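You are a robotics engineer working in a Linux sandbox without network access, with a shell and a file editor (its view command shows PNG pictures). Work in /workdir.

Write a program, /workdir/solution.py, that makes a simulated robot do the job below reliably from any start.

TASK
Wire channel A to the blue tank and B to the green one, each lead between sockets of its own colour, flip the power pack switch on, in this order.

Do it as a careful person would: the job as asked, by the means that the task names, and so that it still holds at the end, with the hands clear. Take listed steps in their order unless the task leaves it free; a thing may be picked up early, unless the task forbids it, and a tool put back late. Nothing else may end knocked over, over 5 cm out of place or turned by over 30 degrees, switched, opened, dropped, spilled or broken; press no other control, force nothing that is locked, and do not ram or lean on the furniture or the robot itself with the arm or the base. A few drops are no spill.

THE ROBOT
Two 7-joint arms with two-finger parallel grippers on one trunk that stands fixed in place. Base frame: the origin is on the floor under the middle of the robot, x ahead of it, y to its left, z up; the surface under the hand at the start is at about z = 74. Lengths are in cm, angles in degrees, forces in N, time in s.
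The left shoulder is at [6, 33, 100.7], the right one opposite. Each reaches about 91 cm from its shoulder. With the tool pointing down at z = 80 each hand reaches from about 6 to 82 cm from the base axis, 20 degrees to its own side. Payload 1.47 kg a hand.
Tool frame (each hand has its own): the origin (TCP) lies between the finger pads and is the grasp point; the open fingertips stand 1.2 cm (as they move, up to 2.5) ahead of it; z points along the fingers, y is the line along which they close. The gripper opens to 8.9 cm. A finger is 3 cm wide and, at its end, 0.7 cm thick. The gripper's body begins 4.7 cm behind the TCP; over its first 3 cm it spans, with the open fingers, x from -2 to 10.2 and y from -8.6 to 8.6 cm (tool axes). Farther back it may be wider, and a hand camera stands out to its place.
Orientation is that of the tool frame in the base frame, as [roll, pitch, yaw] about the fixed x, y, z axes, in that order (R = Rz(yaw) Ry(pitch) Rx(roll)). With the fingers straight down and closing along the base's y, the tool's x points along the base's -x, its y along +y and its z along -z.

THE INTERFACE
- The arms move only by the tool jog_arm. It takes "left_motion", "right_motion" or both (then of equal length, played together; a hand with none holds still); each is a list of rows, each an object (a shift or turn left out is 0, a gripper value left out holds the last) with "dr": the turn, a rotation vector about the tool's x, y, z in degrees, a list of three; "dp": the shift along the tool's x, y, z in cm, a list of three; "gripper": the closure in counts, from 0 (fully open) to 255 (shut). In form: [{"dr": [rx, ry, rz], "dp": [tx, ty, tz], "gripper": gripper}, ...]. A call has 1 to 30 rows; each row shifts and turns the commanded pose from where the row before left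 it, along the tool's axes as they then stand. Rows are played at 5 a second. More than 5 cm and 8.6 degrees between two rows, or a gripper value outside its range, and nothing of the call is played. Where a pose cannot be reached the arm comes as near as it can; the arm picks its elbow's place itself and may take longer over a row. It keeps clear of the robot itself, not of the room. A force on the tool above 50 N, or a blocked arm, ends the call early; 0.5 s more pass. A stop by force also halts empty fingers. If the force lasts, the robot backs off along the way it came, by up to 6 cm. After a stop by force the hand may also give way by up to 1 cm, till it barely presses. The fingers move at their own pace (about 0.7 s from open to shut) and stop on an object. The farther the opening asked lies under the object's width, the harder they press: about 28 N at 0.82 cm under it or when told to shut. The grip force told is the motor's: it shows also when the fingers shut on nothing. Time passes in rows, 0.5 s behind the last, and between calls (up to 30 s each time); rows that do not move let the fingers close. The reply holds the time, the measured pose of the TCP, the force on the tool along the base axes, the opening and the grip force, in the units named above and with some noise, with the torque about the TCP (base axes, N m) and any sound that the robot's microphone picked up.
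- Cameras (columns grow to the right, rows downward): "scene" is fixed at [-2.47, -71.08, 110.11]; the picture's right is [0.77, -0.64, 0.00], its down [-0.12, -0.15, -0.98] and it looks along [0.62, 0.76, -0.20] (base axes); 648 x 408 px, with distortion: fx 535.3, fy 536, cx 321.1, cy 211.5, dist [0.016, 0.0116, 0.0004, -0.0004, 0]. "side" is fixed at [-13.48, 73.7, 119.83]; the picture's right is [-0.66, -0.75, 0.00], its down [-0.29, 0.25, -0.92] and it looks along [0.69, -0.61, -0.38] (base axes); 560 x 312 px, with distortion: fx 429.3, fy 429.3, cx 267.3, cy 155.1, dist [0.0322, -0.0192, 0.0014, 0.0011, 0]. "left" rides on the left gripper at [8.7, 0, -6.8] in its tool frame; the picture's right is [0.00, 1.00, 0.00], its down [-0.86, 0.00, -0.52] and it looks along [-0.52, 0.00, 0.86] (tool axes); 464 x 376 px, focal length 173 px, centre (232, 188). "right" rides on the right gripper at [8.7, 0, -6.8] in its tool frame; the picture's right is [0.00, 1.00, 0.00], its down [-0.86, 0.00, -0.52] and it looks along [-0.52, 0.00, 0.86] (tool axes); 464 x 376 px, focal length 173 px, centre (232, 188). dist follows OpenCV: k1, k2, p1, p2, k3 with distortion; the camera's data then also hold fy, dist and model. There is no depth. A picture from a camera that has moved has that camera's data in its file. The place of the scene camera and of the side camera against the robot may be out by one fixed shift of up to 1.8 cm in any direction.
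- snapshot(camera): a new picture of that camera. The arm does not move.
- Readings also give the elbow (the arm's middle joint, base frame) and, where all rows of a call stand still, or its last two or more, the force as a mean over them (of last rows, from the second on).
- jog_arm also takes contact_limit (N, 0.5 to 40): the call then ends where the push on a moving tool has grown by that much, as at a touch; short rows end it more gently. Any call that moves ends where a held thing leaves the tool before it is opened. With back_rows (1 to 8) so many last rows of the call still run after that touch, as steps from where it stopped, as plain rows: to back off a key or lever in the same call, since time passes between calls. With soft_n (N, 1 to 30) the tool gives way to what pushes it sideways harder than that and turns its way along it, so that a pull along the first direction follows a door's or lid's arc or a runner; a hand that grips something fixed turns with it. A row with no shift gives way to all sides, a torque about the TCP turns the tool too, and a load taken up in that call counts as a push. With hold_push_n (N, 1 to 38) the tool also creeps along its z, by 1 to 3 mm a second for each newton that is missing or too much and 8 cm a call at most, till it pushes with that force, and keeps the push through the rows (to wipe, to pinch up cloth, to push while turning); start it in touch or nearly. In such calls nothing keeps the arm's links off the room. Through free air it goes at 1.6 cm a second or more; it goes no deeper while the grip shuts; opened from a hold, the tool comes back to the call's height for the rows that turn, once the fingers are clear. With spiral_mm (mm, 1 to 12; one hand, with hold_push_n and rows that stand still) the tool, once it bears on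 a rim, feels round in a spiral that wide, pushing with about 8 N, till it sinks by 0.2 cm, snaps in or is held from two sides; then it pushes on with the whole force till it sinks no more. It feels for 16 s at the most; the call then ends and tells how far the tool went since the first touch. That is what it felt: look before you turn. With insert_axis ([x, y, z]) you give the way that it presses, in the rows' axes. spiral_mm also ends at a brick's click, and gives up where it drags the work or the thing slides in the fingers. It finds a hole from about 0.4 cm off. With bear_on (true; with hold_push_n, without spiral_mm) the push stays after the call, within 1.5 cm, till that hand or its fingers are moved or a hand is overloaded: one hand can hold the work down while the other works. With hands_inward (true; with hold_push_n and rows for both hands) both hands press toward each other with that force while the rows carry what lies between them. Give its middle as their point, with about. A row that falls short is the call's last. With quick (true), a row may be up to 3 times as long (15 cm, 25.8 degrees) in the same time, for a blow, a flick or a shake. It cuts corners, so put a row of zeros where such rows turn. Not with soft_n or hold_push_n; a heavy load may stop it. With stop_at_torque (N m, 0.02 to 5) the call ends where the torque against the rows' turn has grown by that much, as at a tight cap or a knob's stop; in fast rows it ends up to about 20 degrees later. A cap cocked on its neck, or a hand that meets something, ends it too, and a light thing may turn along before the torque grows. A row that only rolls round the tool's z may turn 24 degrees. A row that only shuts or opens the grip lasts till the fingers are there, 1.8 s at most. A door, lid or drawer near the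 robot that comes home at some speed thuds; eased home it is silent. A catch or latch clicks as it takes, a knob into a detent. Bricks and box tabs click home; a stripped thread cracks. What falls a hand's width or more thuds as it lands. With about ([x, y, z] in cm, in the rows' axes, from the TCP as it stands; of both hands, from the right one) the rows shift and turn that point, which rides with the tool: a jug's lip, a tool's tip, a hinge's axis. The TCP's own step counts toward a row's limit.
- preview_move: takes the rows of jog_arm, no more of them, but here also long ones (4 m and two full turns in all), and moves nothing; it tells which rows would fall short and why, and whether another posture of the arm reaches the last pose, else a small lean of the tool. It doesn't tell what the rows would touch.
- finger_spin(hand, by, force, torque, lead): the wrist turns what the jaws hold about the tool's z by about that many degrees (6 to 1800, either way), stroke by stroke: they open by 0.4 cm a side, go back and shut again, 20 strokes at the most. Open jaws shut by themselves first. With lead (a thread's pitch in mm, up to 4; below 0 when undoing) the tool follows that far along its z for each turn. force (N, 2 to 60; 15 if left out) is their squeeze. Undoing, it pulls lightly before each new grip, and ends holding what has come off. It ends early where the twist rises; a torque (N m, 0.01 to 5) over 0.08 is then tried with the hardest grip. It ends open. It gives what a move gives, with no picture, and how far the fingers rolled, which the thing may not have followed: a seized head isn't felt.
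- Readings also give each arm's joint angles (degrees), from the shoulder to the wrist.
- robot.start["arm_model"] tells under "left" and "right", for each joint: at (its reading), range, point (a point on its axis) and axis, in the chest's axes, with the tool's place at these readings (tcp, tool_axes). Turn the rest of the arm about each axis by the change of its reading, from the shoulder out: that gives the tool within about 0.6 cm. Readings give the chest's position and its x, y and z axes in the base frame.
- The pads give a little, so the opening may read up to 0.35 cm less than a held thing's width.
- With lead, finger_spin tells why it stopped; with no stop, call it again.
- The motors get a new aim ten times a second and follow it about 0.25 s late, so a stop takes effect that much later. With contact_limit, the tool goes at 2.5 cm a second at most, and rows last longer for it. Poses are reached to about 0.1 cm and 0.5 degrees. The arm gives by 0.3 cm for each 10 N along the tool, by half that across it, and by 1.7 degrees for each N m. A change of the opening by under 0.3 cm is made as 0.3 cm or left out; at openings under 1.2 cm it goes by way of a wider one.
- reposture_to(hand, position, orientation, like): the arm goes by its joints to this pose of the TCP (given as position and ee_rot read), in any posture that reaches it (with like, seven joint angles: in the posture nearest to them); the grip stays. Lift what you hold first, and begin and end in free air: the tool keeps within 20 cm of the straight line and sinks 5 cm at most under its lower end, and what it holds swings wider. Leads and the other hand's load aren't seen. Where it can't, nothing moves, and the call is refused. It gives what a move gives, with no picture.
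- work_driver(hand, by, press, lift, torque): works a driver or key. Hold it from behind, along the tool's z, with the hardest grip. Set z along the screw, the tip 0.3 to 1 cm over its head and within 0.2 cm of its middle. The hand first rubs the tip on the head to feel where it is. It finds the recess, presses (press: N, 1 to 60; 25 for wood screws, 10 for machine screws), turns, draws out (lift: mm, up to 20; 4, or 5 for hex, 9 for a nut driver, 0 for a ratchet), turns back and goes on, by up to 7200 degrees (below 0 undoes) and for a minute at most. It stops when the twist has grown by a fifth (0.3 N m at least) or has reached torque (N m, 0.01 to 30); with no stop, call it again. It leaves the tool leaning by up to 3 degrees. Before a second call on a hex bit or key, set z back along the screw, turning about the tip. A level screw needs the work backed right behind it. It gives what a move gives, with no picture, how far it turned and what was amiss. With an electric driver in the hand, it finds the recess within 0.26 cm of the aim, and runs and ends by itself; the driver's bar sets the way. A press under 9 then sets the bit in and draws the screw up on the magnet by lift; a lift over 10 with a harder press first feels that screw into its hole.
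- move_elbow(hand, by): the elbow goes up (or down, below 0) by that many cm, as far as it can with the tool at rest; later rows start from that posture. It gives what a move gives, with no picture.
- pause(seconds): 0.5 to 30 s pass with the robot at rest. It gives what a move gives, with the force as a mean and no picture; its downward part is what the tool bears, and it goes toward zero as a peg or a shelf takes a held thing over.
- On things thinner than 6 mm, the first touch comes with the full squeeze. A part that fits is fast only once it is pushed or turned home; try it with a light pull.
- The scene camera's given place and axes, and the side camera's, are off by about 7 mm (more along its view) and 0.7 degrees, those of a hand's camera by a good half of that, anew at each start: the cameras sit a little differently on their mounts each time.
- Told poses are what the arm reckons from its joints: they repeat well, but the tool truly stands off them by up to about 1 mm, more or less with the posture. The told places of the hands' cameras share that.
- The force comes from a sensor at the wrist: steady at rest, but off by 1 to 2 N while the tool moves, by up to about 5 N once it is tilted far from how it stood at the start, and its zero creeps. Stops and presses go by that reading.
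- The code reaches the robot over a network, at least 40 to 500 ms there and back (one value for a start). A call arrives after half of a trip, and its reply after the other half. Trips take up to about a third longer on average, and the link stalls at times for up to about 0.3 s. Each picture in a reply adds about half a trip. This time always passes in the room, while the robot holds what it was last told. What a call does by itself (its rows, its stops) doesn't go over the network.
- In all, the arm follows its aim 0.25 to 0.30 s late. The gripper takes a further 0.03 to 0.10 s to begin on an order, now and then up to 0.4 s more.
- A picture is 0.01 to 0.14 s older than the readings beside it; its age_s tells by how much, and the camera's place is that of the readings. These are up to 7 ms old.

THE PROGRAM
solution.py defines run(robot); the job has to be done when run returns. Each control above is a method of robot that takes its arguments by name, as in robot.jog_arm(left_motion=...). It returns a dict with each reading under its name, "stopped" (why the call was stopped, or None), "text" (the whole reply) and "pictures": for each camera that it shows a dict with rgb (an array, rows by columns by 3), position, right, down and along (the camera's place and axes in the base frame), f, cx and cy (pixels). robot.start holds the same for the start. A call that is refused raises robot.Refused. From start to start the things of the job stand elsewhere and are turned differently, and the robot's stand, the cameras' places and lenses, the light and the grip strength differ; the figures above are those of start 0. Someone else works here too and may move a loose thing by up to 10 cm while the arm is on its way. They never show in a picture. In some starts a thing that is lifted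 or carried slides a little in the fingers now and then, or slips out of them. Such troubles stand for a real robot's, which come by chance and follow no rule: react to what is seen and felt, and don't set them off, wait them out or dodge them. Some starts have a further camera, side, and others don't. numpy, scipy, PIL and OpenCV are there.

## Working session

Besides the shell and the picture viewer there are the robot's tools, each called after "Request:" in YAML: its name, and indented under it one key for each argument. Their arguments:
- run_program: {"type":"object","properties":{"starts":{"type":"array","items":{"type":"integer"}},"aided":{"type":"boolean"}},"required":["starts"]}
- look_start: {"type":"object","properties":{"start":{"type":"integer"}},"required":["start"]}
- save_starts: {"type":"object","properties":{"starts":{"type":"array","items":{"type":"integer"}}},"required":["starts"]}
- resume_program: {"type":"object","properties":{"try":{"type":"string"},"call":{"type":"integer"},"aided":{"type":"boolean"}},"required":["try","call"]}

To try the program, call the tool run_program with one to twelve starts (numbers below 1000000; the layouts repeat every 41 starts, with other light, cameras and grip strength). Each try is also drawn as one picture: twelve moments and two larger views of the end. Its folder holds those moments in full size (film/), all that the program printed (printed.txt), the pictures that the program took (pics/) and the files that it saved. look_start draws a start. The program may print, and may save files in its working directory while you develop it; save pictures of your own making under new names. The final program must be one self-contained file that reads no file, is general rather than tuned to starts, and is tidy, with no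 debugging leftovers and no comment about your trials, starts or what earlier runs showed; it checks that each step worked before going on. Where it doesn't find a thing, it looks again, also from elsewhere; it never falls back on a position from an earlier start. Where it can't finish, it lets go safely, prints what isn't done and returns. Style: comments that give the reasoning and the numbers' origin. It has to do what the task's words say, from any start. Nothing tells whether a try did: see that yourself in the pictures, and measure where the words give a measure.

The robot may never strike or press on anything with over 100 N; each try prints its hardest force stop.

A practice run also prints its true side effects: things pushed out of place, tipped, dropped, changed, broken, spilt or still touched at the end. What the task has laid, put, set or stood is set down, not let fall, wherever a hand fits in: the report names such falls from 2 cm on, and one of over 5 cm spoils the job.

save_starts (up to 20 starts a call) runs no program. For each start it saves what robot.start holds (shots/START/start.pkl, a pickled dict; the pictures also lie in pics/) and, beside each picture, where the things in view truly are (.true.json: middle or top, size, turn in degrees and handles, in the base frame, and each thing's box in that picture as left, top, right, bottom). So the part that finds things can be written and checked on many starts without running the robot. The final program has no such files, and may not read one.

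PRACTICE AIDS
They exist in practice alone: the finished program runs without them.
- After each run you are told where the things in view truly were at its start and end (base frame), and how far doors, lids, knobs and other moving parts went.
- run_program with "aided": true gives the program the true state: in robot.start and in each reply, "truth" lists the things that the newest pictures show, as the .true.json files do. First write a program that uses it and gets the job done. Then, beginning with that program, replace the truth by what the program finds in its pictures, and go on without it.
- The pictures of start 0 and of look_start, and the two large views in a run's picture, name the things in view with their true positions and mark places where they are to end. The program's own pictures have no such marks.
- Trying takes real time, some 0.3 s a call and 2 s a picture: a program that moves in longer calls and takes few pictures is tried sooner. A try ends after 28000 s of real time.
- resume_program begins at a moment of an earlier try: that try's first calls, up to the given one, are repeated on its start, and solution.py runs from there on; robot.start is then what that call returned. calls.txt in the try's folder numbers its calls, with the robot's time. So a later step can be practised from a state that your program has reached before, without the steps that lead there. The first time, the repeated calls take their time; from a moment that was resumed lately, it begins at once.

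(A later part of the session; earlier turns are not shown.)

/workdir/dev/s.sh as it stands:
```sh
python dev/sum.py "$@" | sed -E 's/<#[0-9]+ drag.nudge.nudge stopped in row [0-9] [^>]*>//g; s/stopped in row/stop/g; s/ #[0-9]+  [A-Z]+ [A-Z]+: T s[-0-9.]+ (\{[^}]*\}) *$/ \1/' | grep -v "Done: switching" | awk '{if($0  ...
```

Request:
run_program:
  starts: [299,300,301,302,303,305,306,307,309]

```text
start 299: the program ran to its end; ended at 595 s after 347 calls; force stops 0; side effects: none; picture: runs/070_start299/film.png
truly, at the start (base frame, cm): red lead middle [43.4, 10.6, 74.2]; red plug middle [36.8, -3.9, 74.6], turned 76.0 degrees; red plug middle [41.6, -5.2, 74.6], turned 78.0 degrees; black lead middle [53.5, 16.2, 74.2]; black plug middle [47.2, 1.7, 74.6], turned 79.0 degrees; black plug middle [52.0, 0.4, 74.6], turned 73.0 degrees; black lead middle [34.2, -41.3, 74.1]; black plug middle [39.2, -26.3, 74.6], turned -14.0 degrees; black plug middle [43.6, -28.6, 74.6], turned -11.0 degrees; red lead middle [54.6, -33.3, 74.2]; red plug middle [52.7, -17.6, 74.6], turned 93.0 degrees; red plug middle [57.7, -17.8, 74.6], turned 87.0 degrees; power pack switch middle [64.1, -9.8, 83.4], turned to -12.0 degrees (shut -12.0, open 12.0); blue blotting tank middle [63.8, 16.9, 79.3], turned -77.0 degrees
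truly, at the end (base frame, cm): red lead middle [45.4, -0.5, 76.1]; red plug middle [58.2, 9.4, 78.8], turned 155.0 degrees; red plug middle [60.3, -7.2, 78.8], turned 174.0 degrees; black lead middle [54.0, 15.7, 75.6]; black plug middle [55.4, 21.1, 78.8], turned 127.0 degrees; black plug middle [59.9, -3.1, 78.8], turned 112.0 degrees; black lead middle [52.7, -24.9, 76.1]; black plug middle [69.9, -28.0, 78.8], turned -19.0 degrees; black plug middle [60.9, -13.0, 78.8], turned 68.0 degrees; red lead middle [54.7, -31.8, 76.0]; red plug middle [70.7, -39.9, 78.8], turned -16.0 degrees; red plug middle [61.3, -17.2, 78.8], turned 14.0 degrees; power pack switch middle [64.2, -9.8, 83.4], turned to 12.0 degrees (shut -12.0, open 12.0); blue blotting tank middle [63.8, 16.9, 79.3], turned -77.0 degrees
truly, parts that move: power pack switch turns from -12 (shut) to 12 (open) degrees: -12 at the start, -12 to 12 on the way, 12 at the end
Done: finding the things
Done: wiring channel A to the blue tank
Done: wiring channel B to the green tank
Done: switching the power pack on

start 300: the program ran to its end; ended at 715 s after 383 calls; force stops 0; side effects: none; picture: runs/070_start300/film.png
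truly, at the start (base frame, cm): red lead middle [47.3, 32.1, 74.2]; red plug middle [36.7, 20.2, 74.6], turned 59.0 degrees; red plug middle [40.9, 17.5, 74.6], turned 60.0 degrees; black lead middle [62.6, 19.4, 78.4]; black plug middle [53.8, 8.3, 74.6], turned -170.0 degrees; black plug middle [58.2, 6.0, 74.6], turned 37.0 degrees; black lead middle [38.7, -20.7, 74.2]; black plug middle [39.0, -4.8, 74.6], turned 87.0 degrees; black plug middle [43.9, -5.7, 74.6], turned 74.0 degrees; red lead middle [55.5, -24.9, 74.2]; red plug middle [54.4, -9.1, 74.6], turned 90.0 degrees; red plug middle [59.3, -9.5, 74.6], turned 85.0 degrees; power pack switch middle [67.7, 4.7, 83.4], turned to -12.0 degrees (shut -12.0, open 12.0)
truly, at the end (base frame, cm): red lead middle [49.9, 15.9, 76.0]; red plug middle [63.4, 24.5, 78.8], turned 128.0 degrees; red plug middle [64.4, 7.8, 78.8], turned 176.0 degrees; black lead middle [60.2, 29.9, 81.5]; black plug middle [60.9, 36.2, 78.8], turned -146.0 degrees; black plug middle [64.7, 12.0, 78.8], turned 104.0 degrees; black lead middle [54.3, -9.7, 76.1]; black plug middle [69.9, -15.4, 78.8], turned -51.0 degrees; black plug middle [63.9, 2.0, 78.8], turned -14.0 degrees; red lead middle [54.3, -15.3, 76.1]; red plug middle [68.5, -27.4, 78.8], turned -51.0 degrees; red plug middle [63.6, -2.1, 78.8], turned -41.0 degrees; power pack switch middle [67.8, 4.7, 83.4], turned to 12.0 degrees (shut -12.0, open 12.0); blue blotting tank middle [69.2, 31.9, 79.3], turned -78.0 degrees
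truly, parts that move: power pack switch turns from -12 (shut) to 12 (open) degrees: -12 at the start, -12 to 12 on the way, 12 at the end
Done: finding the things
Done: wiring channel A to the blue tank
Done: wiring channel B to the green tank
Done: switching the power pack on

start 301: the program ran to its end; ended at 632 s after 371 calls; force stops 0; side effects: none; picture: runs/070_start301/film.png
truly, at the start (base frame, cm): red lead middle [46.5, 20.0, 74.2]; red plug middle [43.3, 4.4, 74.6], turned 89.0 degrees; red plug middle [48.3, 4.2, 74.6], turned 91.0 degrees; black lead middle [55.6, 25.5, 74.2]; black plug middle [52.5, 9.9, 74.6], turned 91.0 degrees; black plug middle [57.5, 9.7, 74.6], turned 87.0 degrees; black lead middle [47.2, -21.3, 74.2]; black plug middle [38.7, -7.9, 74.6], turned 120.0 degrees; black plug middle [43.3, -5.9, 74.6], turned 107.0 degrees; red lead middle [60.0, -25.0, 74.2]; red plug middle [51.1, -11.9, 74.6], turned 120.0 degrees; red plug middle [55.6, -9.8, 74.6], turned 113.0 degrees; power pack switch middle [67.2, 5.4, 83.4], turned to -12.0 degrees (shut -12.0, open 12.0)
truly, at the end (base frame, cm): red lead middle [47.5, 15.3, 76.1]; red plug middle [57.1, 25.1, 78.8], turned 103.0 degrees; red plug middle [64.0, 8.6, 78.8], turned -165.0 degrees; black lead middle [57.0, 31.8, 75.6]; black plug middle [59.3, 36.9, 78.8], turned 96.0 degrees; black plug middle [64.4, 12.8, 78.8], turned -97.0 degrees; black lead middle [48.5, -4.5, 76.1]; black plug middle [60.7, -14.8, 78.8], turned -28.0 degrees; black plug middle [63.4, 2.8, 78.8], turned 81.0 degrees; red lead middle [58.0, -20.5, 75.6]; red plug middle [59.2, -26.7, 78.8], turned 60.0 degrees; red plug middle [63.0, -1.4, 78.8],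 turned 46.0 degrees; power pack switch middle [67.3, 5.3, 83.4], turned to 12.0 degrees (shut -12.0, open 12.0); blue blotting tank middle [65.3, 29.7, 79.3], turned -101.0 degrees; green blotting tank middle [67.2, -21.7, 79.3], turned -97.0 degrees
truly, parts that move: power pack switch turns from -12 (shut) to 12 (open) degrees: -12 at the start, -12 to 12 on the way, 12 at the end
Done: finding the things
Done: wiring channel A to the blue tank
Done: wiring channel B to the green tank
Done: switching the power pack on

start 302: the program ran to its end; ended at 801 s after 430 calls; force stops 0; side effects: none; picture: runs/070_start302/film.png
truly, at the start (base frame, cm): red lead middle [39.5, 20.3, 74.3]; red plug middle [29.0, 8.2, 74.6], turned -56.0 degrees; red plug middle [33.5, 5.7, 74.6], turned 58.0 degrees; black lead middle [37.0, 23.0, 74.4]; black plug middle [40.5, 5.7, 74.6], turned -73.0 degrees; black plug middle [40.3, 10.6, 74.6], turned -91.0 degrees; black lead middle [34.2, -24.6, 74.2]; black plug middle [27.8, -10.1, 74.6], turned 112.0 degrees; black plug middle [32.7, -8.9, 74.6], turned 98.0 degrees; red lead middle [52.1, -31.7, 74.2]; red plug middle [43.7, -18.3, 74.6], turned 118.0 degrees; red plug middle [48.3, -16.3, 74.6], turned 113.0 degrees; power pack switch middle [52.1, 0.5, 83.4], turned to -12.0 degrees (shut -12.0, open 12.0); blue blotting tank middle [54.8, 26.1, 79.3], turned -69.0 degrees
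truly, at the end (base frame, cm): red lead middle [36.1, 13.4, 76.1]; red plug middle [50.2, 17.9, 78.8], turned 112.0 degrees; red plug middle [48.7, 3.5, 78.8], turned 139.0 degrees; black lead middle [34.7, 16.5, 76.1]; black plug middle [45.9, 29.1, 78.8], turned 142.0 degrees; black plug middle [48.9, 7.7, 78.8], turned -163.0 degrees; black lead middle [39.1, -14.0, 76.1]; black plug middle [54.9, -17.8, 78.8], turned -52.0 degrees; black plug middle [48.6, -2.3, 78.8], turned -53.0 degrees; red lead middle [40.3, -20.2, 76.1]; red plug middle [55.9, -29.8, 78.8], turned 72.0 degrees; red plug middle [48.4, -6.5, 78.8], turned 24.0 degrees; power pack switch middle [52.3, 0.5, 83.4], turned to 12.0 degrees (shut -12.0, open 12.0); blue blotting tank middle [54.8, 26.1, 79.3], turned -69.0 degrees; green blotting tank middle [62.7, -23.2, 79.3], turned -85.0 degrees
truly, parts that move: power pack switch turns from -12 (shut) to 12 (open) degrees: -12 at the start, -12 to 12 on the way, 12 at the end
Done: finding the things
Done: wiring channel A to the blue tank
Done: wiring channel B to the green tank
Done: switching the power pack on

start 303: the program ran to its end; ended at 738 s after 375 calls; force stops 0; side effects: none; picture: runs/070_start303/film.png
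truly, at the start (base frame, cm): red lead middle [41.6, 12.9, 74.2]; red plug middle [36.5, -2.7, 74.6], turned 71.0 degrees; red plug middle [41.8, -2.5, 74.6], turned 87.0 degrees; black lead middle [48.6, 15.7, 74.3]; black plug middle [46.1, 0.7, 74.6], turned 46.0 degrees; black plug middle [50.9, -0.6, 74.6], turned 69.0 degrees; black lead middle [42.9, -37.7, 74.3]; black plug middle [35.1, -23.9, 74.6], turned -66.0 degrees; black plug middle [40.1, -22.0, 74.6], turned 128.0 degrees; red lead middle [41.6, -27.5, 74.3]; red plug middle [39.1, -12.2, 74.6], turned 32.0 degrees; red plug middle [42.4, -11.8, 74.6], turned 69.0 degrees; power pack switch middle [57.6, -4.5, 83.4], turned to -12.0 degrees (shut -12.0, open 12.0); blue blotting tank middle [56.7, 22.4, 79.3], turned -90.0 degrees; green blotting tank middle [64.3, -29.3, 79.3], turned -77.0 degrees; power pack middle [64.3, -4.5, 78.6], turned -89.0 degrees
truly, at the end (base frame, cm): red lead middle [38.5, 5.7, 76.1]; red plug middle [49.5, 16.3, 78.8], turned 126.0 degrees; red plug middle [54.1, -1.7, 78.8], turned -129.0 degrees; black lead middle [45.9, 20.2, 75.8]; black plug middle [49.4, 28.3, 78.8], turned 102.0 degrees; black plug middle [54.1, 2.5, 78.8], turned 134.0 degrees; black lead middle [43.2, -20.4, 76.0]; black plug middle [55.8, -25.2, 78.8], turned 32.0 degrees; black plug middle [54.2, -7.5, 78.8], turned -54.0 degrees; red lead middle [45.0, -26.2, 76.2]; red plug middle [58.6, -36.8, 78.8], turned -56.0 degrees; red plug middle [54.2, -11.7, 78.8], turned -118.0 degrees; power pack switch middle [57.7, -4.5, 83.4], turned to 12.0 degrees (shut -12.0, open 12.0); blue blotting tank middle [56.7, 22.4, 79.3], turned -90.0 degrees; green blotting tank middle [64.3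, -29.3, 79.3], turned -77.0 degrees
truly, parts that move: power pack switch turns from -12 (shut) to 12 (open) degrees: -12 at the start, -12 to 12 on the way, 12 at the end
Done: finding the things
Done: wiring channel A to the blue tank
Done: wiring channel B to the green tank
Done: switching the power pack on

start 305: the program ran to its end; ended at 890 s after 429 calls; force stops 0; side effects: none; picture: runs/070_start305/film.png
truly, at the start (base frame, cm): red lead middle [44.4, 23.3, 74.2]; red plug middle [38.8, 8.4, 74.6], turned 80.0 degrees; red plug middle [43.7, 7.5, 74.6], turned 82.0 degrees; black lead middle [52.4, 28.0, 74.2]; black plug middle [48.0, 12.8, 74.6], turned 87.0 degrees; black plug middle [53.0, 12.2, 74.6], turned 81.0 degrees; black lead middle [53.1, -22.8, 74.4]; black plug middle [40.1, -11.1, 74.6], turned 141.0 degrees; black plug middle [46.5, -10.6, 74.6], turned -40.0 degrees; red lead middle [56.3, -12.1, 74.2]; red plug middle [55.4, 3.7, 74.6], turned 88.0 degrees; red plug middle [60.3, 3.2, 74.6], turned 77.0 degrees; power pack switch middle [66.3, -0.8, 83.4], turned to -12.0 degrees (shut -12.0, open 12.0)
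truly, at the end (base frame, cm): red lead middle [50.7, 12.9, 76.1]; red plug middle [65.3, 17.6, 78.8], turned -162.0 degrees; red plug middle [62.9, 2.3, 78.8], turned 160.0 degrees; black lead middle [51.9, 18.9, 76.2]; black plug middle [65.8, 29.6, 78.8], turned -155.0 degrees; black plug middle [63.0, 6.5, 78.8], turned -171.0 degrees; black lead middle [50.7, -13.1, 76.1]; black plug middle [64.1, -20.9, 78.8], turned -68.0 degrees; black plug middle [62.7, -3.6, 78.8], turned -61.0 degrees; red lead middle [57.7, -23.2, 75.7]; red plug middle [62.2, -32.7, 78.8], turned 64.0 degrees; red plug middle [62.5, -7.7, 78.8], turned 21.0 degrees; power pack switch middle [66.4, -0.8, 83.4], turned to 12.0 degrees (shut -12.0, open 12.0); green blotting tank middle [70.3, -28.0, 79.3], turned -99.0 degrees
truly, parts that move: power pack switch turns from -12 (shut) to 12 (open) degrees: -12 at the start, -12 to 12 on the way, 12 at the end
Done: finding the things
Done: wiring channel A to the blue tank
Done: wiring channel B to the green tank
Done: switching the power pack on

start 306: the program ran to its end; ended at 759 s after 381 calls; force stops 0; side effects: none; picture: runs/070_start306/film.png
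truly, at the start (base frame, cm): red lead middle [36.6, 17.5, 74.2]; red plug middle [34.9, 1.7, 74.6], turned 94.0 degrees; red plug middle [39.9, 2.0, 74.6], turned 96.0 degrees; black lead middle [58.4, 16.5, 74.2]; black plug middle [48.7, 4.0, 74.6], turned 65.0 degrees; black plug middle [53.0, 1.6, 74.6], turned 59.0 degrees; black lead middle [38.9, -26.7, 74.3]; black plug middle [37.0, -10.7, 74.6], turned 93.0 degrees; black plug middle [41.6, -11.3, 74.6], turned -64.0 degrees; red lead middle [45.3, -22.9, 74.3]; red plug middle [48.0, -7.3, 74.6], turned 28.0 degrees; red plug middle [52.9, -8.9, 74.6], turned 88.0 degrees; power pack switch middle [69.9, -0.4, 83.4], turned to -12.0 degrees (shut -12.0, open 12.0)
truly, at the end (base frame, cm): red lead middle [49.6, 6.9, 76.1]; red plug middle [59.0, 18.2, 78.8], turned -123.0 degrees; red plug middle [66.5, 2.6, 78.8], turned 167.0 degrees; black lead middle [59.1, 22.2, 75.3]; black plug middle [56.9, 30.0, 78.8], turned -76.0 degrees; black plug middle [66.7, 6.7, 78.8], turned -91.0 degrees; black lead middle [49.6, -8.5, 76.2]; black plug middle [59.9, -18.3, 78.8], turned -70.0 degrees; black plug middle [66.4, -3.2, 78.8], turned 88.0 degrees; red lead middle [50.0, -14.3, 76.1]; red plug middle [56.1, -29.7, 78.8], turned -75.0 degrees; red plug middle [66.2, -7.4, 78.8], turned -90.0 degrees; power pack switch middle [70.1, -0.4, 83.4], turned to 12.0 degrees (shut -12.0, open 12.0); green blotting tank middle [64.9, -26.3, 79.3], turned -109.0 degrees; blue blotting tank middle [65.1, 25.4, 79.3], turned -80.0 degrees
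truly, parts that move: power pack switch turns from -12 (shut) to 12 (open) degrees: -12 at the start, -12 to 12 on the way, 12 at the end
Done: finding the things
Done: wiring channel A to the blue tank
Done: wiring channel B to the green tank
Done: switching the power pack on

start 307: the program ran to its end; ended at 672 s after 378 calls; force stops 0; side effects: none; picture: runs/070_start307/film.png
truly, at the start (base frame, cm): red lead middle [37.6, 29.0, 74.2]; red plug middle [38.6, 13.1, 74.6], turned 104.0 degrees; red plug middle [43.4, 14.2, 74.6], turned 106.0 degrees; black lead middle [50.8, 15.3, 74.2]; black plug middle [48.5, -0.4, 74.6], turned 94.0 degrees; black plug middle [53.5, -0.3, 74.6], turned 88.0 degrees; black lead middle [44.6, -16.7, 74.2]; black plug middle [38.7, -2.0, 74.6], turned 110.0 degrees; black plug middle [43.6, -0.9, 74.6], turned 97.0 degrees; red lead middle [56.2, -27.4, 74.2]; red plug middle [54.3, -11.7, 74.6], turned 93.0 degrees; red plug middle [59.3, -11.9, 74.6], turned 88.0 degrees; power pack switch middle [66.6, -0.2, 83.4], turned to -12.0 degrees (shut -12.0, open 12.0)
truly, at the end (base frame, cm): red lead middle [47.7, 10.2, 76.1]; red plug middle [59.4, 19.9, 78.8], turned -118.0 degrees; red plug middle [62.8, 2.4, 78.8], turned 121.0 degrees; black lead middle [56.1, 23.3, 76.0]; black plug middle [61.2, 31.8, 78.8], turned 88.0 degrees; black plug middle [62.5, 6.6, 78.8], turned -165.0 degrees; black lead middle [53.7, -15.4, 76.2]; black plug middle [69.3, -19.8, 78.8], turned -37.0 degrees; black plug middle [63.3, -3.4, 78.8], turned 6.0 degrees; red lead middle [53.3, -20.3, 76.2]; red plug middle [67.5, -31.7, 78.8], turned 19.0 degrees; red plug middle [63.7, -7.6, 78.8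], turned 57.0 degrees; power pack switch middle [66.7, -0.2, 83.4], turned to 12.0 degrees (shut -12.0, open 12.0); blue blotting tank middle [67.5, 24.7, 79.3], turned -99.0 degrees
truly, parts that move: power pack switch turns from -12 (shut) to 12 (open) degrees: -12 at the start, -12 to 12 on the way, 12 at the end
Done: finding the things
Done: wiring channel A to the blue tank
Done: wiring channel B to the green tank
Done: switching the power pack on

start 309: the program ran to its end; ended at 729 s after 424 calls; force stops 0; side effects: none; picture: runs/070_start309/film.png
truly, at the start (base frame, cm): red lead middle [54.2, 31.5, 74.2]; red plug middle [44.2, 19.1, 74.6], turned 120.0 degrees; red plug middle [48.5, 16.6, 74.6], turned 68.0 degrees; black lead middle [48.9, 20.4, 74.6]; black plug middle [55.9, 6.5, 74.6], turned 131.0 degrees; black plug middle [60.0, 9.4, 74.6], turned 126.0 degrees; black lead middle [48.8, -27.2, 74.3]; black plug middle [41.6, -12.6, 74.6], turned 110.0 degrees; black plug middle [46.1, -12.1, 74.6], turned -82.0 degrees; red lead middle [54.3, -21.4, 74.3]; red plug middle [51.8, -6.0, 74.6], turned 48.0 degrees; red plug middle [56.7, -5.6, 74.6], turned 99.0 degrees; power pack switch middle [68.5, 4.9, 83.4], turned to -12.0 degrees (shut -12.0, open 12.0)
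truly, at the end (base frame, cm): red lead middle [51.3, 17.8, 76.0]; red plug middle [64.3, 25.3, 78.8], turned -164.0 degrees; red plug middle [65.7, 8.4, 78.8], turned 160.0 degrees; black lead middle [52.9, 23.0, 76.5]; black plug middle [61.5, 37.0, 78.8], turned -94.0 degrees; black plug middle [66.5, 12.5, 78.8], turned 172.0 degrees; black lead middle [52.0, -7.6, 76.4]; black plug middle [65.3, -15.5, 78.8], turned 56.0 degrees; black plug middle [64.5, 2.7, 78.8], turned -92.0 degrees; red lead middle [51.7, -13.2, 76.0]; red plug middle [62.9, -27.2, 78.8], turned 38.0 degrees; red plug middle [63.7, -1.4, 78.8], turned 42.0 degrees; power pack switch middle [68.6, 4.8, 83.4], turned to 12.0 degrees (shut -12.0, open 12.0); blue blotting tank middle [70.0, 32.9, 79.3], turned -77.0 degrees
truly, parts that move: power pack switch turns from -12 (shut) to 12 (open) degrees: -12 at the start, -12 to 12 on the way, 12 at the end
Done: finding the things
Done: wiring channel A to the blue tank
Done: wiring channel B to the green tank
Done: switching the power pack on
```

```bash
cd /workdir; sh dev/s.sh 070
```

```text
070_start299 t 595/1156  {p4 r1 d1.49 t10} {p6 r2 d1.57 t10} {p3 r1 d1.52 t10} {p5 r2 d1.49 t10} {p9 r5 d1.56 t11} {p3 r2 d1.56 t10} {p4 r6 d1.57 t10}
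 #289  B RED: T s-0.02 {p3 r4 d1.67 t10} 6.57 -9.51 84.18  5.4   0.   25.1 ] F [ 0.1 -0.4  4.6] click
070_start300 t 714/1335  {p2 r1 d1.55 t10} {p2 r1 d1.58 t10}
 #80  A BLACK: t(l-0,t-0,z74.2) set_down#91 T s0.06 wedge {p6 r4 d1.55 t7} 
 #139  A RED: T set_down#150 T s0.08 {p2 r1 d1.56 t10}  {p4 r2 d1.60 t11}
 #228  T set_down#239 GREEN BLACK: T s0.02 {p6 r4 d1.62 t8}  {p5 r3 d1.74 t9}
 #325  B BLACK: T s0.00 {p7 r3 d1.57 t11} 0.26  4.4  84.26 -4.73  0.36 25.8 ] F [ 0.8 -0.7  5.6] click
070_start301 t 632/1235  {p10 r4 d1.67 t6} {p5 r6 d1.68 t3} {p4 r3 d1.60 t8} {p6 r2 d1.61 t10} {p6 r4 d1.65 t7}
 #219  t(l0,t-0,z74.2) set_down#230 GREEN BLACK: T s0.00 {p4 r3 d1.65 t10}  {p10 r3 d1.48 t8}
 #316  B RED: T s0.00 {p3 r1 d1.46 t10} 9.65  5.17 84.27 -5.1   0.   25.6 ] F [-0.4 -1.8  7. ] click
070_start302 t 801/1605 
 #20  BLUE BLACK: T s-0.02 miss miss wedge {p11 r6 d1.73 t10} 
 #78  T set_down#89 BLUE RED: T s0.02 {p2 r1 d1.60 t10} 
 #133  A BLACK: t(l0,t-0,z74.1) set_down#144 T s-0.06 {p4 r2 d1.55 t10}  {p6 r4 d1.71 t11} {p3 r1 d1.51 t9}
 #271  T set_down#282 GREEN BLACK: T s0.16 s0.14 {p5 r7 d1.78 t9}  {p5 r3 d1.58 t11}
 #373  B BLACK: T s0.08 {p4 r4 d1.67 t9} 4.73  0.33 84.24 -2.02  0.18 25.  ] F [ 1.6 -0.7  1.9] click
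070_start303 t 738/1510  {p5 r3 d1.78 t8} {p3 r1 d1.53 t9}
 #87  A BLACK: drag#90  take- T s0.10 {p3 r2 d1.68 t9}  {p4 r1 d1.57 t10} {p10 r4 d1.69 t7} {p3 r2 d1.75 t8}
 #253  B BLACK: t(l0,t10,z74.3) set_down#264 T s0.04 {p3 r2 d1.61 t9} 
 #306  B RED: t(l0,t-0,z74.4) set_down#317 T s0.02 {p3 r1 d1.50 t9} 0.26 -4.41 84.23  0.54  0.09 25.  ] F [ 0.9 -0.4  2.8] click
070_start305 t 890/1625  {p3 r1 d1.48 t10} {p3 r2 d1.62 t10}
 #82  T set_down#93 drag#102  take- T set_down#125 A BLACK: T s0.00 {p4 r2 d1.62 t10} 
 #167  T set_down#179 A RED: T s0.10 {p3 r1 d1.60 t8}  {p7 r3 d1.61 t9}
 #270  GREEN BLACK: take- take- drag#287  take- T s-0.04 {p5 r3 d1.56 t10}  {p7 r3 d1.60 t10}
 #377  B RED: T s0.00 {p2 r1 d1.52 t10} 8.83 -0.75 84.27 -1.98 -0.18 25.1 ] F [-1.   0.1  5. ] click
070_start306 t 759/1444  {p6 r5 d1.74 t8} {p6 r3 d1.64 t10} {p4 r2 d1.55 t10} {p6 r5 d1.56 t11} {p4 r1 d1.43 t10} {p3 r3 d1.60 t11}
 #252  T set_down#263 B RED: T s-0.18 {p8 r4 d1.60 t10} 
 #310  B BLACK: t(l0,t-0,z74.4) set_down#321 T s0.06 {p5 r2 d1.61 t10} 2.44 -0.53 84.24 -1.72  0.18 24.9 ] F [-3.6 -4.6 12.4] click
070_start307 t 672/1292  {p3 r2 d1.46 t8} {p6 r3 d1.59 t9}
 #91  T set_down#102 A BLACK: T s-0.04 {p4 r2 d1.63 t10}  {p7 r4 d1.51 t8} {p3 r2 d1.65 t10}
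 #228  T set_down#239 GREEN BLACK: T s0.12 {p9 r3 d1.54 t10}  {p3 r2 d1.66 t11}
 #322  B BLACK: T s0.02 {p5 r3 d1.53 t10} 9.12  0.12 84.26  4.8   0.   25.3 ] F [ 0.8 -0.1  4.2] click
070_start309 t 728/1490  {p7 r5 d1.67 t10} {p5 r3 d1.56 t10}
 #98  T set_down#109 A BLACK: T s0.04 {p4 r3 d1.67 t10}  {p4 r2 d1.53 t9} {p3 r1 d1.62 t10}
 #232  GREEN BLACK: t(l0,t0,z74.2) set_down#243 T s0.08 {p5 r3 d1.70 t10} 
 #290  T set_down#301 B RED: t(l0,t0,z74.2) set_down#318 T s0.02 {p3 r2 d1.61 t8} 
 #360  B BLACK: T s0.02 {p4 r2 d1.59 t10} REPOSTURE#412 95   4.33  84.28 -10.84  -0.09  25.5 ] F [0.7 0.6 2.9] click
```

Request:
run_program:
  starts: [310,311,312,313,314,315,316,317,318]

```text
start 310: the program ran to its end; ended at 600 s after 355 calls; force stops 0; side effects: none; picture: runs/071_start310/film.png
truly, at the start (base frame, cm): red lead middle [33.9, 15.0, 74.2]; red plug middle [32.2, -0.8, 74.6], turned 90.0 degrees; red plug middle [37.2, -0.6, 74.6], turned 106.0 degrees; black lead middle [42.9, 10.4, 74.2]; black plug middle [46.4, -5.1, 74.6], turned 116.0 degrees; black plug middle [51.0, -3.2, 74.6], turned 116.0 degrees; black lead middle [40.3, -24.5, 74.3]; black plug middle [32.8, -10.7, 74.6], turned -86.0 degrees; black plug middle [37.7, -8.8, 74.6], turned 93.0 degrees; red lead middle [36.3, -27.5, 74.4]; red plug middle [43.4, -14.0, 74.6], turned -133.0 degrees; red plug middle [48.3, -16.4, 74.6], turned -126.0 degrees; power pack switch middle [60.0, -4.2, 83.4], turned to -12.0 degrees (shut -12.0, open 12.0); green blotting tank middle [63.4, -29.0, 79.3], turned -113.0 degrees
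truly, at the end (base frame, cm): red lead middle [43.1, 7.2, 76.1]; red plug middle [56.8, 15.5, 78.8], turned -121.0 degrees; red plug middle [56.2, -1.8, 78.8], turned 163.0 degrees; black lead middle [42.4, 12.6, 76.3]; black plug middle [52.8, 26.8, 78.8], turned 161.0 degrees; black plug middle [55.6, 2.3, 78.8], turned -105.0 degrees; black lead middle [44.9, -17.7, 76.2]; black plug middle [59.0, -20.6, 78.8], turned 67.0 degrees; black plug middle [56.9, -7.6, 78.8], turned 29.0 degrees; red lead middle [42.9, -20.2, 76.1]; red plug middle [54.4, -31.7, 78.8], turned -38.0 degrees; red plug middle [57.5, -11.7, 78.8], turned 68.0 degrees; power pack switch middle [60.1, -4.2, 83.4], turned to 12.0 degrees (shut -12.0, open 12.0); green blotting tank middle [63.4, -29.0, 79.3], turned -113.0 degrees; blue blotting tank middle [61.6, 23.6, 79.3], turned -71.0 degrees
truly, parts that move: power pack switch turns from -12 (shut) to 12 (open) degrees: -12 at the start, -12 to 12 on the way, 12 at the end
Done: finding the things
Done: wiring channel A to the blue tank
Done: wiring channel B to the green tank
Done: switching the power pack on

start 311: the program ran to its end; ended at 843 s after 417 calls; force stops 0; side effects: none; picture: runs/071_start311/film.png
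truly, at the start (base frame, cm): red lead middle [27.0, 25.3, 73.6]; red plug middle [32.5, 10.5, 74.6], turned -131.0 degrees; red plug middle [36.9, 12.9, 74.6], turned -158.0 degrees; black lead middle [53.1, 29.0, 74.2]; black plug middle [46.2, 15.6, 74.6], turned 59.0 degrees; black plug middle [50.5, 13.0, 74.6], turned 60.0 degrees; black lead middle [30.4, -33.2, 74.2]; black plug middle [32.4, -17.4, 74.6], turned 53.0 degrees; black plug middle [37.2, -18.8, 74.6], turned 68.0 degrees; red lead middle [54.7, -14.6, 74.2]; red plug middle [44.0, -2.9, 74.6], turned 122.0 degrees; red plug middle [48.2, -0.2, 74.6], turned 117.0 degrees; power pack switch middle [56.1, -5.1, 83.4], turned to -12.0 degrees (shut -12.0, open 12.0); power pack middle [62.8, -5.2, 78.6], turned -91.0 degrees; blue blotting tank middle [66.4, 20.2, 79.3], turned -77.0 degrees
truly, at the end (base frame, cm): red lead middle [44.3, 3.4, 76.3]; red plug middle [60.7, 12.7, 78.8], turned 104.0 degrees; red plug middle [52.7, -2.1, 78.8], turned -121.0 degrees; black lead middle [43.1, 15.0, 76.0]; black plug middle [58.0, 24.4, 78.8], turned -115.0 degrees; black plug middle [52.8, 2.1, 78.8], turned -123.0 degrees; black lead middle [43.5, -18.6, 75.9]; black plug middle [57.9, -23.3, 78.8], turned -65.0 degrees; black plug middle [52.6, -7.9, 78.8], turned -74.0 degrees; red lead middle [55.1, -22.7, 75.2]; red plug middle [57.0, -35.2, 78.8], turned -91.0 degrees; red plug middle [52.5, -12.1, 78.8], turned -84.0 degrees; power pack switch middle [56.3, -5.1, 83.4], turned to 12.0 degrees (shut -12.0, open 12.0); green blotting tank middle [64.7, -29.8, 79.3], turned -94.0 degrees; blue blotting tank middle [66.4, 20.2, 79.3], turned -77.0 degrees
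truly, parts that move: power pack switch turns from -12 (shut) to 12 (open) degrees: -12 at the start, -12 to 12 on the way, 12 at the end
Done: finding the things
Done: wiring channel A to the blue tank
Done: wiring channel B to the green tank
Done: switching the power pack on

start 312: the program ran to its end; ended at 662 s after 399 calls; force stops 0; side effects: none; picture: runs/071_start312/film.png
truly, at the start (base frame, cm): red lead middle [33.4, 29.4, 74.2]; red plug middle [33.2, 13.5, 74.6], turned 99.0 degrees; red plug middle [38.1, 14.2, 74.6], turned 101.0 degrees; black lead middle [50.0, 26.9, 74.2]; black plug middle [43.0, 12.7, 74.6], turned 76.0 degrees; black plug middle [47.8, 11.2, 74.6], turned 70.0 degrees; black lead middle [41.4, -23.3, 74.2]; black plug middle [33.8, -9.4, 74.6], turned 117.0 degrees; black plug middle [38.5, -7.7, 74.6], turned 104.0 degrees; red lead middle [49.3, -15.2, 74.2]; red plug middle [48.7, 0.6, 74.6], turned 88.0 degrees; red plug middle [53.7, 0.0, 74.6], turned 83.0 degrees; power pack switch middle [62.3, 9.9, 83.4], turned to -12.0 degrees (shut -12.0, open 12.0); green blotting tank middle [62.5, -15.4, 79.3], turned -87.0 degrees
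truly, at the end (base frame, cm): red lead middle [47.3, 23.0, 76.1]; red plug middle [62.9, 27.8, 78.8], turned 96.0 degrees; red plug middle [58.9, 13.0, 78.8], turned 108.0 degrees; black lead middle [53.9, 33.6, 76.4]; black plug middle [61.9, 39.7, 78.8], turned 107.0 degrees; black plug middle [59.1, 17.2, 78.8], turned 110.0 degrees; black lead middle [43.8, -1.4, 76.1]; black plug middle [54.9, -9.8, 78.8], turned 3.0 degrees; black plug middle [58.7, 7.2, 78.8], turned -47.0 degrees; red lead middle [44.8, -8.7, 76.7]; red plug middle [55.5, -21.8, 78.8], turned 77.0 degrees; red plug middle [58.5, 3.0, 78.8], turned 78.0 degrees; power pack switch middle [62.4, 9.9, 83.4], turned to 12.0 degrees (shut -12.0, open 12.0); blue blotting tank middle [69.6, 34.3, 79.3], turned -85.0 degrees; green blotting tank middle [62.5, -15.4, 79.3], turned -87.0 degrees
truly, parts that move: power pack switch turns from -12 (shut) to 12 (open) degrees: -12 at the start, -12 to 12 on the way, 12 at the end
Done: finding the things
Done: wiring channel A to the blue tank
Done: wiring channel B to the green tank
Done: switching the power pack on

start 313: the program ran to its end; ended at 580 s after 337 calls; force stops 0; side effects: none; picture: runs/071_start313/film.png
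truly, at the start (base frame, cm): red lead middle [40.6, 8.4, 74.3]; red plug middle [34.8, -6.1, 74.6], turned 12.0 degrees; red plug middle [39.6, -7.7, 74.6], turned 45.0 degrees; black lead middle [42.8, 15.4, 74.4]; black plug middle [39.3, 0.6, 74.6], turned 106.0 degrees; black plug middle [42.4, -0.7, 74.6], turned -96.0 degrees; black lead middle [44.1, -44.3, 74.2]; black plug middle [36.1, -30.5, 74.6], turned 118.0 degrees; black plug middle [40.8, -28.8, 74.6], turned 105.0 degrees; red lead middle [50.1, -33.0, 74.2]; red plug middle [46.1, -17.6, 74.6], turned 101.0 degrees; red plug middle [51.1, -17.2, 74.6], turned 95.0 degrees; power pack switch middle [62.0, -10.5, 83.4], turned to -12.0 degrees (shut -12.0, open 12.0)
truly, at the end (base frame, cm): red lead middle [44.5, 2.3, 76.2]; red plug middle [56.9, 10.7, 78.8], turned 146.0 degrees; red plug middle [58.4, -7.7, 78.8], turned -152.0 degrees; black lead middle [46.8, 8.6, 76.5]; black plug middle [57.7, 22.7, 78.8], turned 135.0 degrees; black plug middle [58.4, -3.5, 78.8], turned 150.0 degrees; black lead middle [46.6, -22.4, 76.2]; black plug middle [62.0, -29.2, 78.8], turned 71.0 degrees; black plug middle [58.6, -13.5, 78.8], turned -60.0 degrees; red lead middle [45.9, -28.7, 76.0]; red plug middle [58.3, -40.6, 78.8], turned -42.0 degrees; red plug middle [58.7, -17.7, 78.8], turned 48.0 degrees; power pack switch middle [62.1, -10.5, 83.4], turned to 12.0 degrees (shut -12.0, open 12.0); green blotting tank middle [67.0, -37.2, 79.3], turned -108.0 degrees
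truly, parts that move: power pack switch turns from -12 (shut) to 12 (open) degrees: -12 at the start, -12 to 12 on the way, 12 at the end
Done: finding the things
Done: wiring channel A to the blue tank
Done: wiring channel B to the green tank
Done: switching the power pack on

start 314: the program ran to its end; ended at 742 s after 376 calls; force stops 0; side effects: none; picture: runs/071_start314/film.png
truly, at the start (base frame, cm): red lead middle [31.9, 27.6, 73.4]; red plug middle [38.9, 13.5, 74.6], turned -118.0 degrees; red plug middle [43.0, 16.4, 74.6], turned 145.0 degrees; black lead middle [54.5, 41.3, 74.2]; black plug middle [50.9, 25.8, 74.6], turned 90.0 degrees; black plug middle [55.9, 25.5, 74.6], turned 84.0 degrees; black lead middle [45.9, -15.0, 74.3]; black plug middle [37.4, -1.5, 74.6], turned -177.0 degrees; black plug middle [42.0, 0.4, 74.6], turned 146.0 degrees; red lead middle [43.9, -18.1, 74.4]; red plug middle [48.9, -2.7, 74.6], turned -118.0 degrees; red plug middle [53.5, -6.0, 74.6], turned -114.0 degrees; power pack switch middle [63.3, 10.1, 83.4], turned to -12.0 degrees (shut -12.0, open 12.0); green blotting tank middle [66.1, -13.0, 79.3], turned -88.0 degrees
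truly, at the end (base frame, cm): red lead middle [48.1, 22.9, 76.1]; red plug middle [62.9, 30.0, 78.8], turned -104.0 degrees; red plug middle [59.5, 12.5, 78.8], turned 128.0 degrees; black lead middle [48.0, 29.0, 76.1]; black plug middle [61.2, 41.9, 78.8], turned 144.0 degrees; black plug middle [58.9, 16.6, 78.8], turned -141.0 degrees; black lead middle [46.6, -3.3, 76.0]; black plug middle [58.7, -7.3, 78.8], turned -45.0 degrees; black plug middle [60.3, 6.7, 78.8], turned -18.0 degrees; red lead middle [46.8, -8.5, 76.3]; red plug middle [59.1, -19.3, 78.8], turned 58.0 degrees; red plug middle [60.9, 2.6, 78.8], turned -80.0 degrees; power pack switch middle [63.5, 10.1, 83.4], turned to 12.0 degrees (shut -12.0, open 12.0); blue blotting tank middle [69.2, 36.9, 79.3], turned -82.0 degrees
truly, parts that move: power pack switch turns from -12 (shut) to 12 (open) degrees: -12 at the start, -12 to 12 on the way, 12 at the end
Done: finding the things
Done: wiring channel A to the blue tank
Done: wiring channel B to the green tank
Done: switching the power pack on

start 315: the program ran to its end; ended at 757 s after 370 calls; force stops 0; side effects: none; picture: runs/071_start315/film.png
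truly, at the start (base frame, cm): red lead middle [43.5, 20.4, 74.2]; red plug middle [39.8, 4.9, 74.6], turned 87.0 degrees; red plug middle [44.7, 4.5, 74.6], turned 89.0 degrees; black lead middle [57.6, 24.1, 74.2]; black plug middle [54.8, 8.5, 74.6], turned 92.0 degrees; black plug middle [59.8, 8.4, 74.6], turned 86.0 degrees; black lead middle [56.8, -21.6, 74.3]; black plug middle [44.7, -10.9, 74.6], turned 168.0 degrees; black plug middle [48.9, -8.2, 74.6], turned -167.0 degrees; red lead middle [62.0, -28.4, 74.3]; red plug middle [52.9, -15.5, 74.6], turned 162.0 degrees; red plug middle [57.6, -13.1, 74.6], turned -97.0 degrees; power pack switch middle [67.3, -5.0, 83.4], turned to -12.0 degrees (shut -12.0, open 12.0)
truly, at the end (base frame, cm): red lead middle [55.1, 9.5, 76.2]; red plug middle [71.0, 11.7, 78.8], turned 102.0 degrees; red plug middle [63.8, -2.1, 78.8], turned 136.0 degrees; black lead middle [53.5, 13.8, 76.1]; black plug middle [68.7, 23.5, 78.8], turned -124.0 degrees; black plug middle [63.8, 2.1, 78.8], turned 110.0 degrees; black lead middle [56.6, -22.2, 76.2]; black plug middle [66.9, -24.8, 78.8], turned 61.0 degrees; black plug middle [63.8, -7.9, 78.8], turned 40.0 degrees; red lead middle [60.2, -25.3, 75.8]; red plug middle [64.1, -36.5, 78.8], turned 85.0 degrees; red plug middle [63.8, -12.1, 78.8], turned 20.0 degrees; power pack switch middle [67.4, -5.0, 83.4], turned to 12.0 degrees (shut -12.0, open 12.0); green blotting tank middle [72.5, -32.3, 79.3], turned -103.0 degrees
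truly, parts that move: power pack switch turns from -12 (shut) to 12 (open) degrees: -12 at the start, -12 to 12 on the way, 12 at the end
Done: finding the things
Done: wiring channel A to the blue tank
Done: wiring channel B to the green tank
Done: switching the power pack on

start 316: the program ran to its end; ended at 730 s after 427 calls; force stops 0; side effects: none; picture: runs/071_start316/film.png
truly, at the start (base frame, cm): red lead middle [45.2, 13.5, 74.2]; red plug middle [46.8, -0.4, 74.6], turned 79.0 degrees; red plug middle [51.7, -1.2, 74.6], turned 90.0 degrees; black lead middle [49.0, 27.5, 74.2]; black plug middle [48.4, 11.7, 74.6], turned 92.0 degrees; black plug middle [53.3, 12.3, 74.6], turned 95.0 degrees; black lead middle [31.3, -26.9, 73.0]; black plug middle [38.5, -13.0, 74.6], turned -68.0 degrees; black plug middle [42.5, -16.0, 74.6], turned 30.0 degrees; red lead middle [62.7, -26.2, 74.2]; red plug middle [51.6, -14.9, 74.6], turned 131.0 degrees; red plug middle [55.7, -12.0, 74.6], turned 121.0 degrees; power pack switch middle [69.2, -0.3, 83.4], turned to -12.0 degrees (shut -12.0, open 12.0); blue blotting tank middle [67.2, 23.8, 79.3], turned -81.0 degrees
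truly, at the end (base frame, cm): red lead middle [49.5, 9.9, 76.0]; red plug middle [60.9, 16.8, 78.8], turned -119.0 degrees; red plug middle [65.8, 2.9, 78.8], turned 159.0 degrees; black lead middle [50.4, 14.7, 76.5]; black plug middle [59.2, 28.7, 78.8], turned -119.0 degrees; black plug middle [66.1, 7.0, 78.8], turned -94.0 degrees; black lead middle [50.4, -9.7, 76.1]; black plug middle [62.2, -20.7, 78.8], turned -76.0 degrees; black plug middle [65.5, -3.0, 78.8], turned 33.0 degrees; red lead middle [59.2, -23.8, 75.5]; red plug middle [58.6, -32.2, 78.8], turned -107.0 degrees; red plug middle [65.3, -7.1, 78.8], turned 66.0 degrees; power pack switch middle [69.3, -0.3, 83.4], turned to 12.0 degrees (shut -12.0, open 12.0); green blotting tank middle [67.3, -28.7, 79.3], turned -108.0 degrees; blue blotting tank middle [67.2, 23.8, 79.3], turned -81.0 degrees
truly, parts that move: power pack switch turns from -12 (shut) to 12 (open) degrees: -12 at the start, -12 to 12 on the way, 12 at the end
Done: finding the things
Done: wiring channel A to the blue tank
Done: wiring channel B to the green tank
Done: switching the power pack on

start 317: the program ran to its end; ended at 750 s after 368 calls; force stops 0; side effects: none; picture: runs/071_start317/film.png
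truly, at the start (base frame, cm): red lead middle [26.1, 11.2, 74.2]; red plug middle [25.6, -4.7, 74.6], turned 98.0 degrees; red plug middle [30.5, -4.1, 74.6], turned 100.0 degrees; black lead middle [39.9, 8.4, 74.2]; black plug middle [40.9, -7.4, 74.6], turned 106.0 degrees; black plug middle [45.8, -6.3, 74.6], turned 100.0 degrees; black lead middle [28.5, -32.0, 74.2]; black plug middle [25.5, -16.5, 74.6], turned 99.0 degrees; black plug middle [30.5, -16.3, 74.6], turned 86.0 degrees; red lead middle [43.1, -33.7, 74.2]; red plug middle [44.2, -18.3, 74.6], turned 94.0 degrees; red plug middle [49.1, -18.8, 74.6], turned 77.0 degrees; power pack switch middle [54.8, -10.3, 83.4], turned to -12.0 degrees (shut -12.0, open 12.0); green blotting tank middle [54.2, -36.1, 79.3], turned -103.0 degrees; blue blotting tank middle [56.1, 12.6, 79.3], turned -90.0 degrees; power pack middle [61.4, -10.5, 78.6], turned -92.0 degrees
truly, at the end (base frame, cm): red lead middle [36.2, 0.6, 76.0]; red plug middle [48.9, 6.5, 78.8], turned -140.0 degrees; red plug middle [51.4, -7.3, 78.8], turned -152.0 degrees; black lead middle [37.4, 6.6, 76.4]; black plug middle [48.8, 18.5, 78.8], turned 142.0 degrees; black plug middle [51.5, -3.1, 78.8], turned -93.0 degrees; black lead middle [36.1, -20.6, 76.1]; black plug middle [48.5, -28.6, 78.8], turned -43.0 degrees; black plug middle [51.2, -13.1, 78.8], turned -19.0 degrees; red lead middle [36.1, -26.4, 76.3]; red plug middle [45.8, -40.3, 78.8], turned 44.0 degrees; red plug middle [51.0, -17.3, 78.8], turned -91.0 degrees; power pack switch middle [54.9, -10.3, 83.4], turned to 12.0 degrees (shut -12.0, open 12.0); green blotting tank middle [54.2, -36.1, 79.3], turned -103.0 degrees; blue blotting tank middle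 [56.1, 12.6, 79.3], turned -90.0 degrees
truly, parts that move: power pack switch turns from -12 (shut) to 12 (open) degrees: -12 at the start, -12 to 12 on the way, 12 at the end
Done: finding the things
Done: wiring channel A to the blue tank
Done: wiring channel B to the green tank
Done: switching the power pack on

start 318: the program ran to its end; ended at 803 s after 440 calls; force stops 0; side effects: none; picture: runs/071_start318/film.png
truly, at the start (base frame, cm): red lead middle [44.3, 40.4, 74.2]; red plug middle [42.2, 24.6, 74.6], turned 93.0 degrees; red plug middle [47.2, 24.8, 74.6], turned 95.0 degrees; black lead middle [57.9, 31.0, 74.2]; black plug middle [53.3, 16.6, 74.6], turned 69.0 degrees; black plug middle [57.9, 14.8, 74.6], turned 70.0 degrees; black lead middle [51.9, -17.5, 74.4]; black plug middle [39.9, -6.3, 74.6], turned 123.0 degrees; black plug middle [44.8, -4.0, 74.6], turned -39.0 degrees; red lead middle [54.5, -14.1, 74.3]; red plug middle [51.1, 1.5, 74.6], turned 150.0 degrees; red plug middle [56.1, 1.5, 74.6], turned 154.0 degrees; power pack switch middle [68.6, 5.4, 83.4], turned to -12.0 degrees (shut -12.0, open 12.0)
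truly, at the end (base frame, cm): red lead middle [56.6, 19.6, 76.0]; red plug middle [71.7, 22.3, 78.8], turned 116.0 degrees; red plug middle [65.4, 8.5, 78.8], turned -119.0 degrees; black lead middle [53.3, 23.7, 76.1]; black plug middle [66.8, 33.2, 78.8], turned -112.0 degrees; black plug middle [65.7, 12.7, 78.8], turned 174.0 degrees; black lead middle [51.7, -7.2, 76.1]; black plug middle [64.8, -16.0, 78.8], turned -29.0 degrees; black plug middle [64.9, 2.8, 78.8], turned -33.0 degrees; red lead middle [61.2, -18.7, 76.0]; red plug middle [67.3, -27.8, 78.8], turned 91.0 degrees; red plug middle [64.5, -1.4, 78.8], turned -1.0 degrees; power pack switch middle [68.7, 5.3, 83.4], turned to 12.0 degrees (shut -12.0, open 12.0)
truly, parts that move: power pack switch turns from -12 (shut) to 12 (open) degrees: -12 at the start, -12 to 12 on the way, 12 at the end
Done: finding the things
Done: wiring channel A to the blue tank
Done: wiring channel B to the green tank
Done: switching the power pack on
```

```bash
cd /workdir; sh dev/s.sh 071
```

```text
071_start310 t 600/1247  {p2 r2 d1.68 t8} {p6 r4 d1.69 t7} {p2 r2 d1.66 t9} {p3 r2 d1.56 t10} {p4 r2 d1.58 t10}
 #202  T set_down#213 GREEN BLACK: T s-0.02 {p3 r1 d1.56 t9}  {p7 r5 d1.69 t7}
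 #296  B BLACK: T s-0.02 {p6 r4 d1.66 t10} 2.6  -3.96 84.25  7.74  0.09 25.  ] F [ 0.5 -0.8  4.8] click
071_start311 t 843/1551  {p5 r3 d1.62 t11}
 #50  T set_down#61 BLUE RED: T s-0.18 {p3 r1 d1.58 t10} 
 #103  T set_down#115 t(l0,t0,z74.1) set_down#132 A RED: T s-0.22 {p4 r2 d1.57 t10}  {p3 r2 d1.74 t10} {p2 r1 d1.61 t10} {p6 r2 d1.59 t9} {p5 r4 d1.65 t9}
 #333  B RED: t(l0,t0,z74.1) set_down#344 T s0.00 miss miss {p16 r1 d1.44 t15} 8.7  -5.04 84.26 -1.16  0.09 25.1 ] F [-0.2 -0.6  4.6] click
071_start312 t 662/1369  {p5 r4 d1.70 t9} {p4 r4 d1.72 t8} {p5 r4 d1.60 t8} {p4 r3 d1.53 t9} {p5 r4 d1.78 t11} {p3 r2 d1.62 t11} {p4 r2 d1.61 t10}
 #290  B RED: t(l-10,t-0,z74.4) set_down#301 t(l0,t-0,z74.5) set_down#320 T s0.18 s0.18 miss miss {p6 r2 d1.37 t18} 4.93  9.81 84.23 -2.53  0.36 25.7 ] F [-1.1 -2.6  7.7] click
071_start313 t 580/1144  {p2 r1 d1.51 t10} {p1 r1 d1.55 t9}
 #80  A BLACK: t(l-0,t-0,z74.4) set_down#91 T s-0.10 {p7 r2 d1.44 t10}  {p4 r4 d1.57 t11} {p4 r1 d1.48 t10} {p7 r2 d1.55 t10} {p3 r1 d1.50 t10}
 #286  B RED: T s-0.06 {p2 r1 d1.53 t10} -10.58  84.29   1.28   0.18  25.  ] F [ 0.1 -1.   4.5] click
071_start314 t 742/1371  {p4 r2 d1.49 t11}
 #52  T set_down#63 BLUE RED: T s-0.06 {p2 r1 d1.64 t10}  {p4 r1 d1.54 t10} {p6 r4 d1.61 t11} {p6 r4 d1.58 t10}
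 #227  T set_down#238 GREEN BLACK: T s0.00 {p6 r2 d1.53 t10}  {p7 r4 d1.58 t10}
 #321  B RED: T s-0.02 {p6 r3 d1.68 t11}  [65.75 10.55 84.26  8.54  0.09 25.2 ] F [1.4 0.2 1.8] click
071_start315 t 757/1400  {p3 r1 d1.52 t10}
 #48  T set_down#59 BLUE RED: T s-0.04 {p4 r2 d1.44 t11}  {p5 r3 d1.48 t11} {p6 r2 d1.60 t11}
 #183  GREEN RED: t(l-0,t-0,z74.5) set_down#194 T s-0.04 {p4 r2 d1.50 t11}  {p6 r4 d1.45 t11} {p4 r2 d1.59 t10}
 #316  B BLACK: T s-0.04 {p4 r1 d1.48 t10} 9.85 -4.9  84.32  0.33  0.27 25.3 ] F [-0.5 -0.4  4.5] click
071_start316 t 730/1378 
 #14  BLUE BLACK: drag#28  take- t(l0,t-0,z74.4) set_down#49 T s0.06 {p4 r2 d1.62 t9} 
 #93  T set_down#104 BLUE RED: T s0.02 {p2 r1 d1.61 t11}  {p3 r1 d1.48 t8} {p3 r2 d1.60 t9} {p6 r3 d1.66 t10} {p3 r2 d1.54 t10}
 #298  B RED: t(l0,t0,z74.2) set_down#309 T s-0.14 {p3 r1 d1.60 t10} 
 #351  B BLACK: t(l-16,t-0,z74.7) set_down#362 T s0.04 {p8 r4 d1.61 t9} 1.81 -0.33 84.24 -3.46  0.09 25.2 ] F [ 0.  -0.1  3.6] click
071_start317 t 750/1349  {p5 r2 d1.45 t10} {p4 r4 d1.63 t9}
 #88  A BLACK: t(l-0,t-0,z74.1) set_down#99 T s-0.10 {p4 r1 d1.43 t11}  {p8 r3 d1.55 t10} {p4 r4 d1.58 t11} {p6 r2 d1.47 t9}
 #260  B RED: drag#263  take- T s0.02 {p6 r1 d1.51 t11} 
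 #310  B BLACK: T s0.02 {p6 r4 d1.64 t9} -10.46  84.31  -2.22   0.18  24.7 ] F [-1.5  0.5  3.4] click
071_start318 t 802/1586  {p5 r1 d1.53 t9} {p4 r1 d1.47 t10}
 #85  t(l1,t30,z76.0) set_down#96 <#98 set_down/carry stop 2 (left> A BLACK: take- t(l0,t-0,z74.1) set_down#122 T FENCE set_down#141 
 #149  T set_down#160 A RED: t(l10,t0,z74.5) set_down#177 T s0.16 s0.16 wedge wedge wedge {p12 r6 d1.55 t4}  {p6 r4 d1.65 t10} {p5 r1 d1.41 t9} {p3 r1 d1.46 t10} {p4 r2 d1.54 t11}
 #384  B BLACK: T s0.02 {p4 r3 d1.55 t9}  [71.21  5.24 84.3  -4.97  0.27 25.5 ] F [1.1 0.3 5.2] click
```

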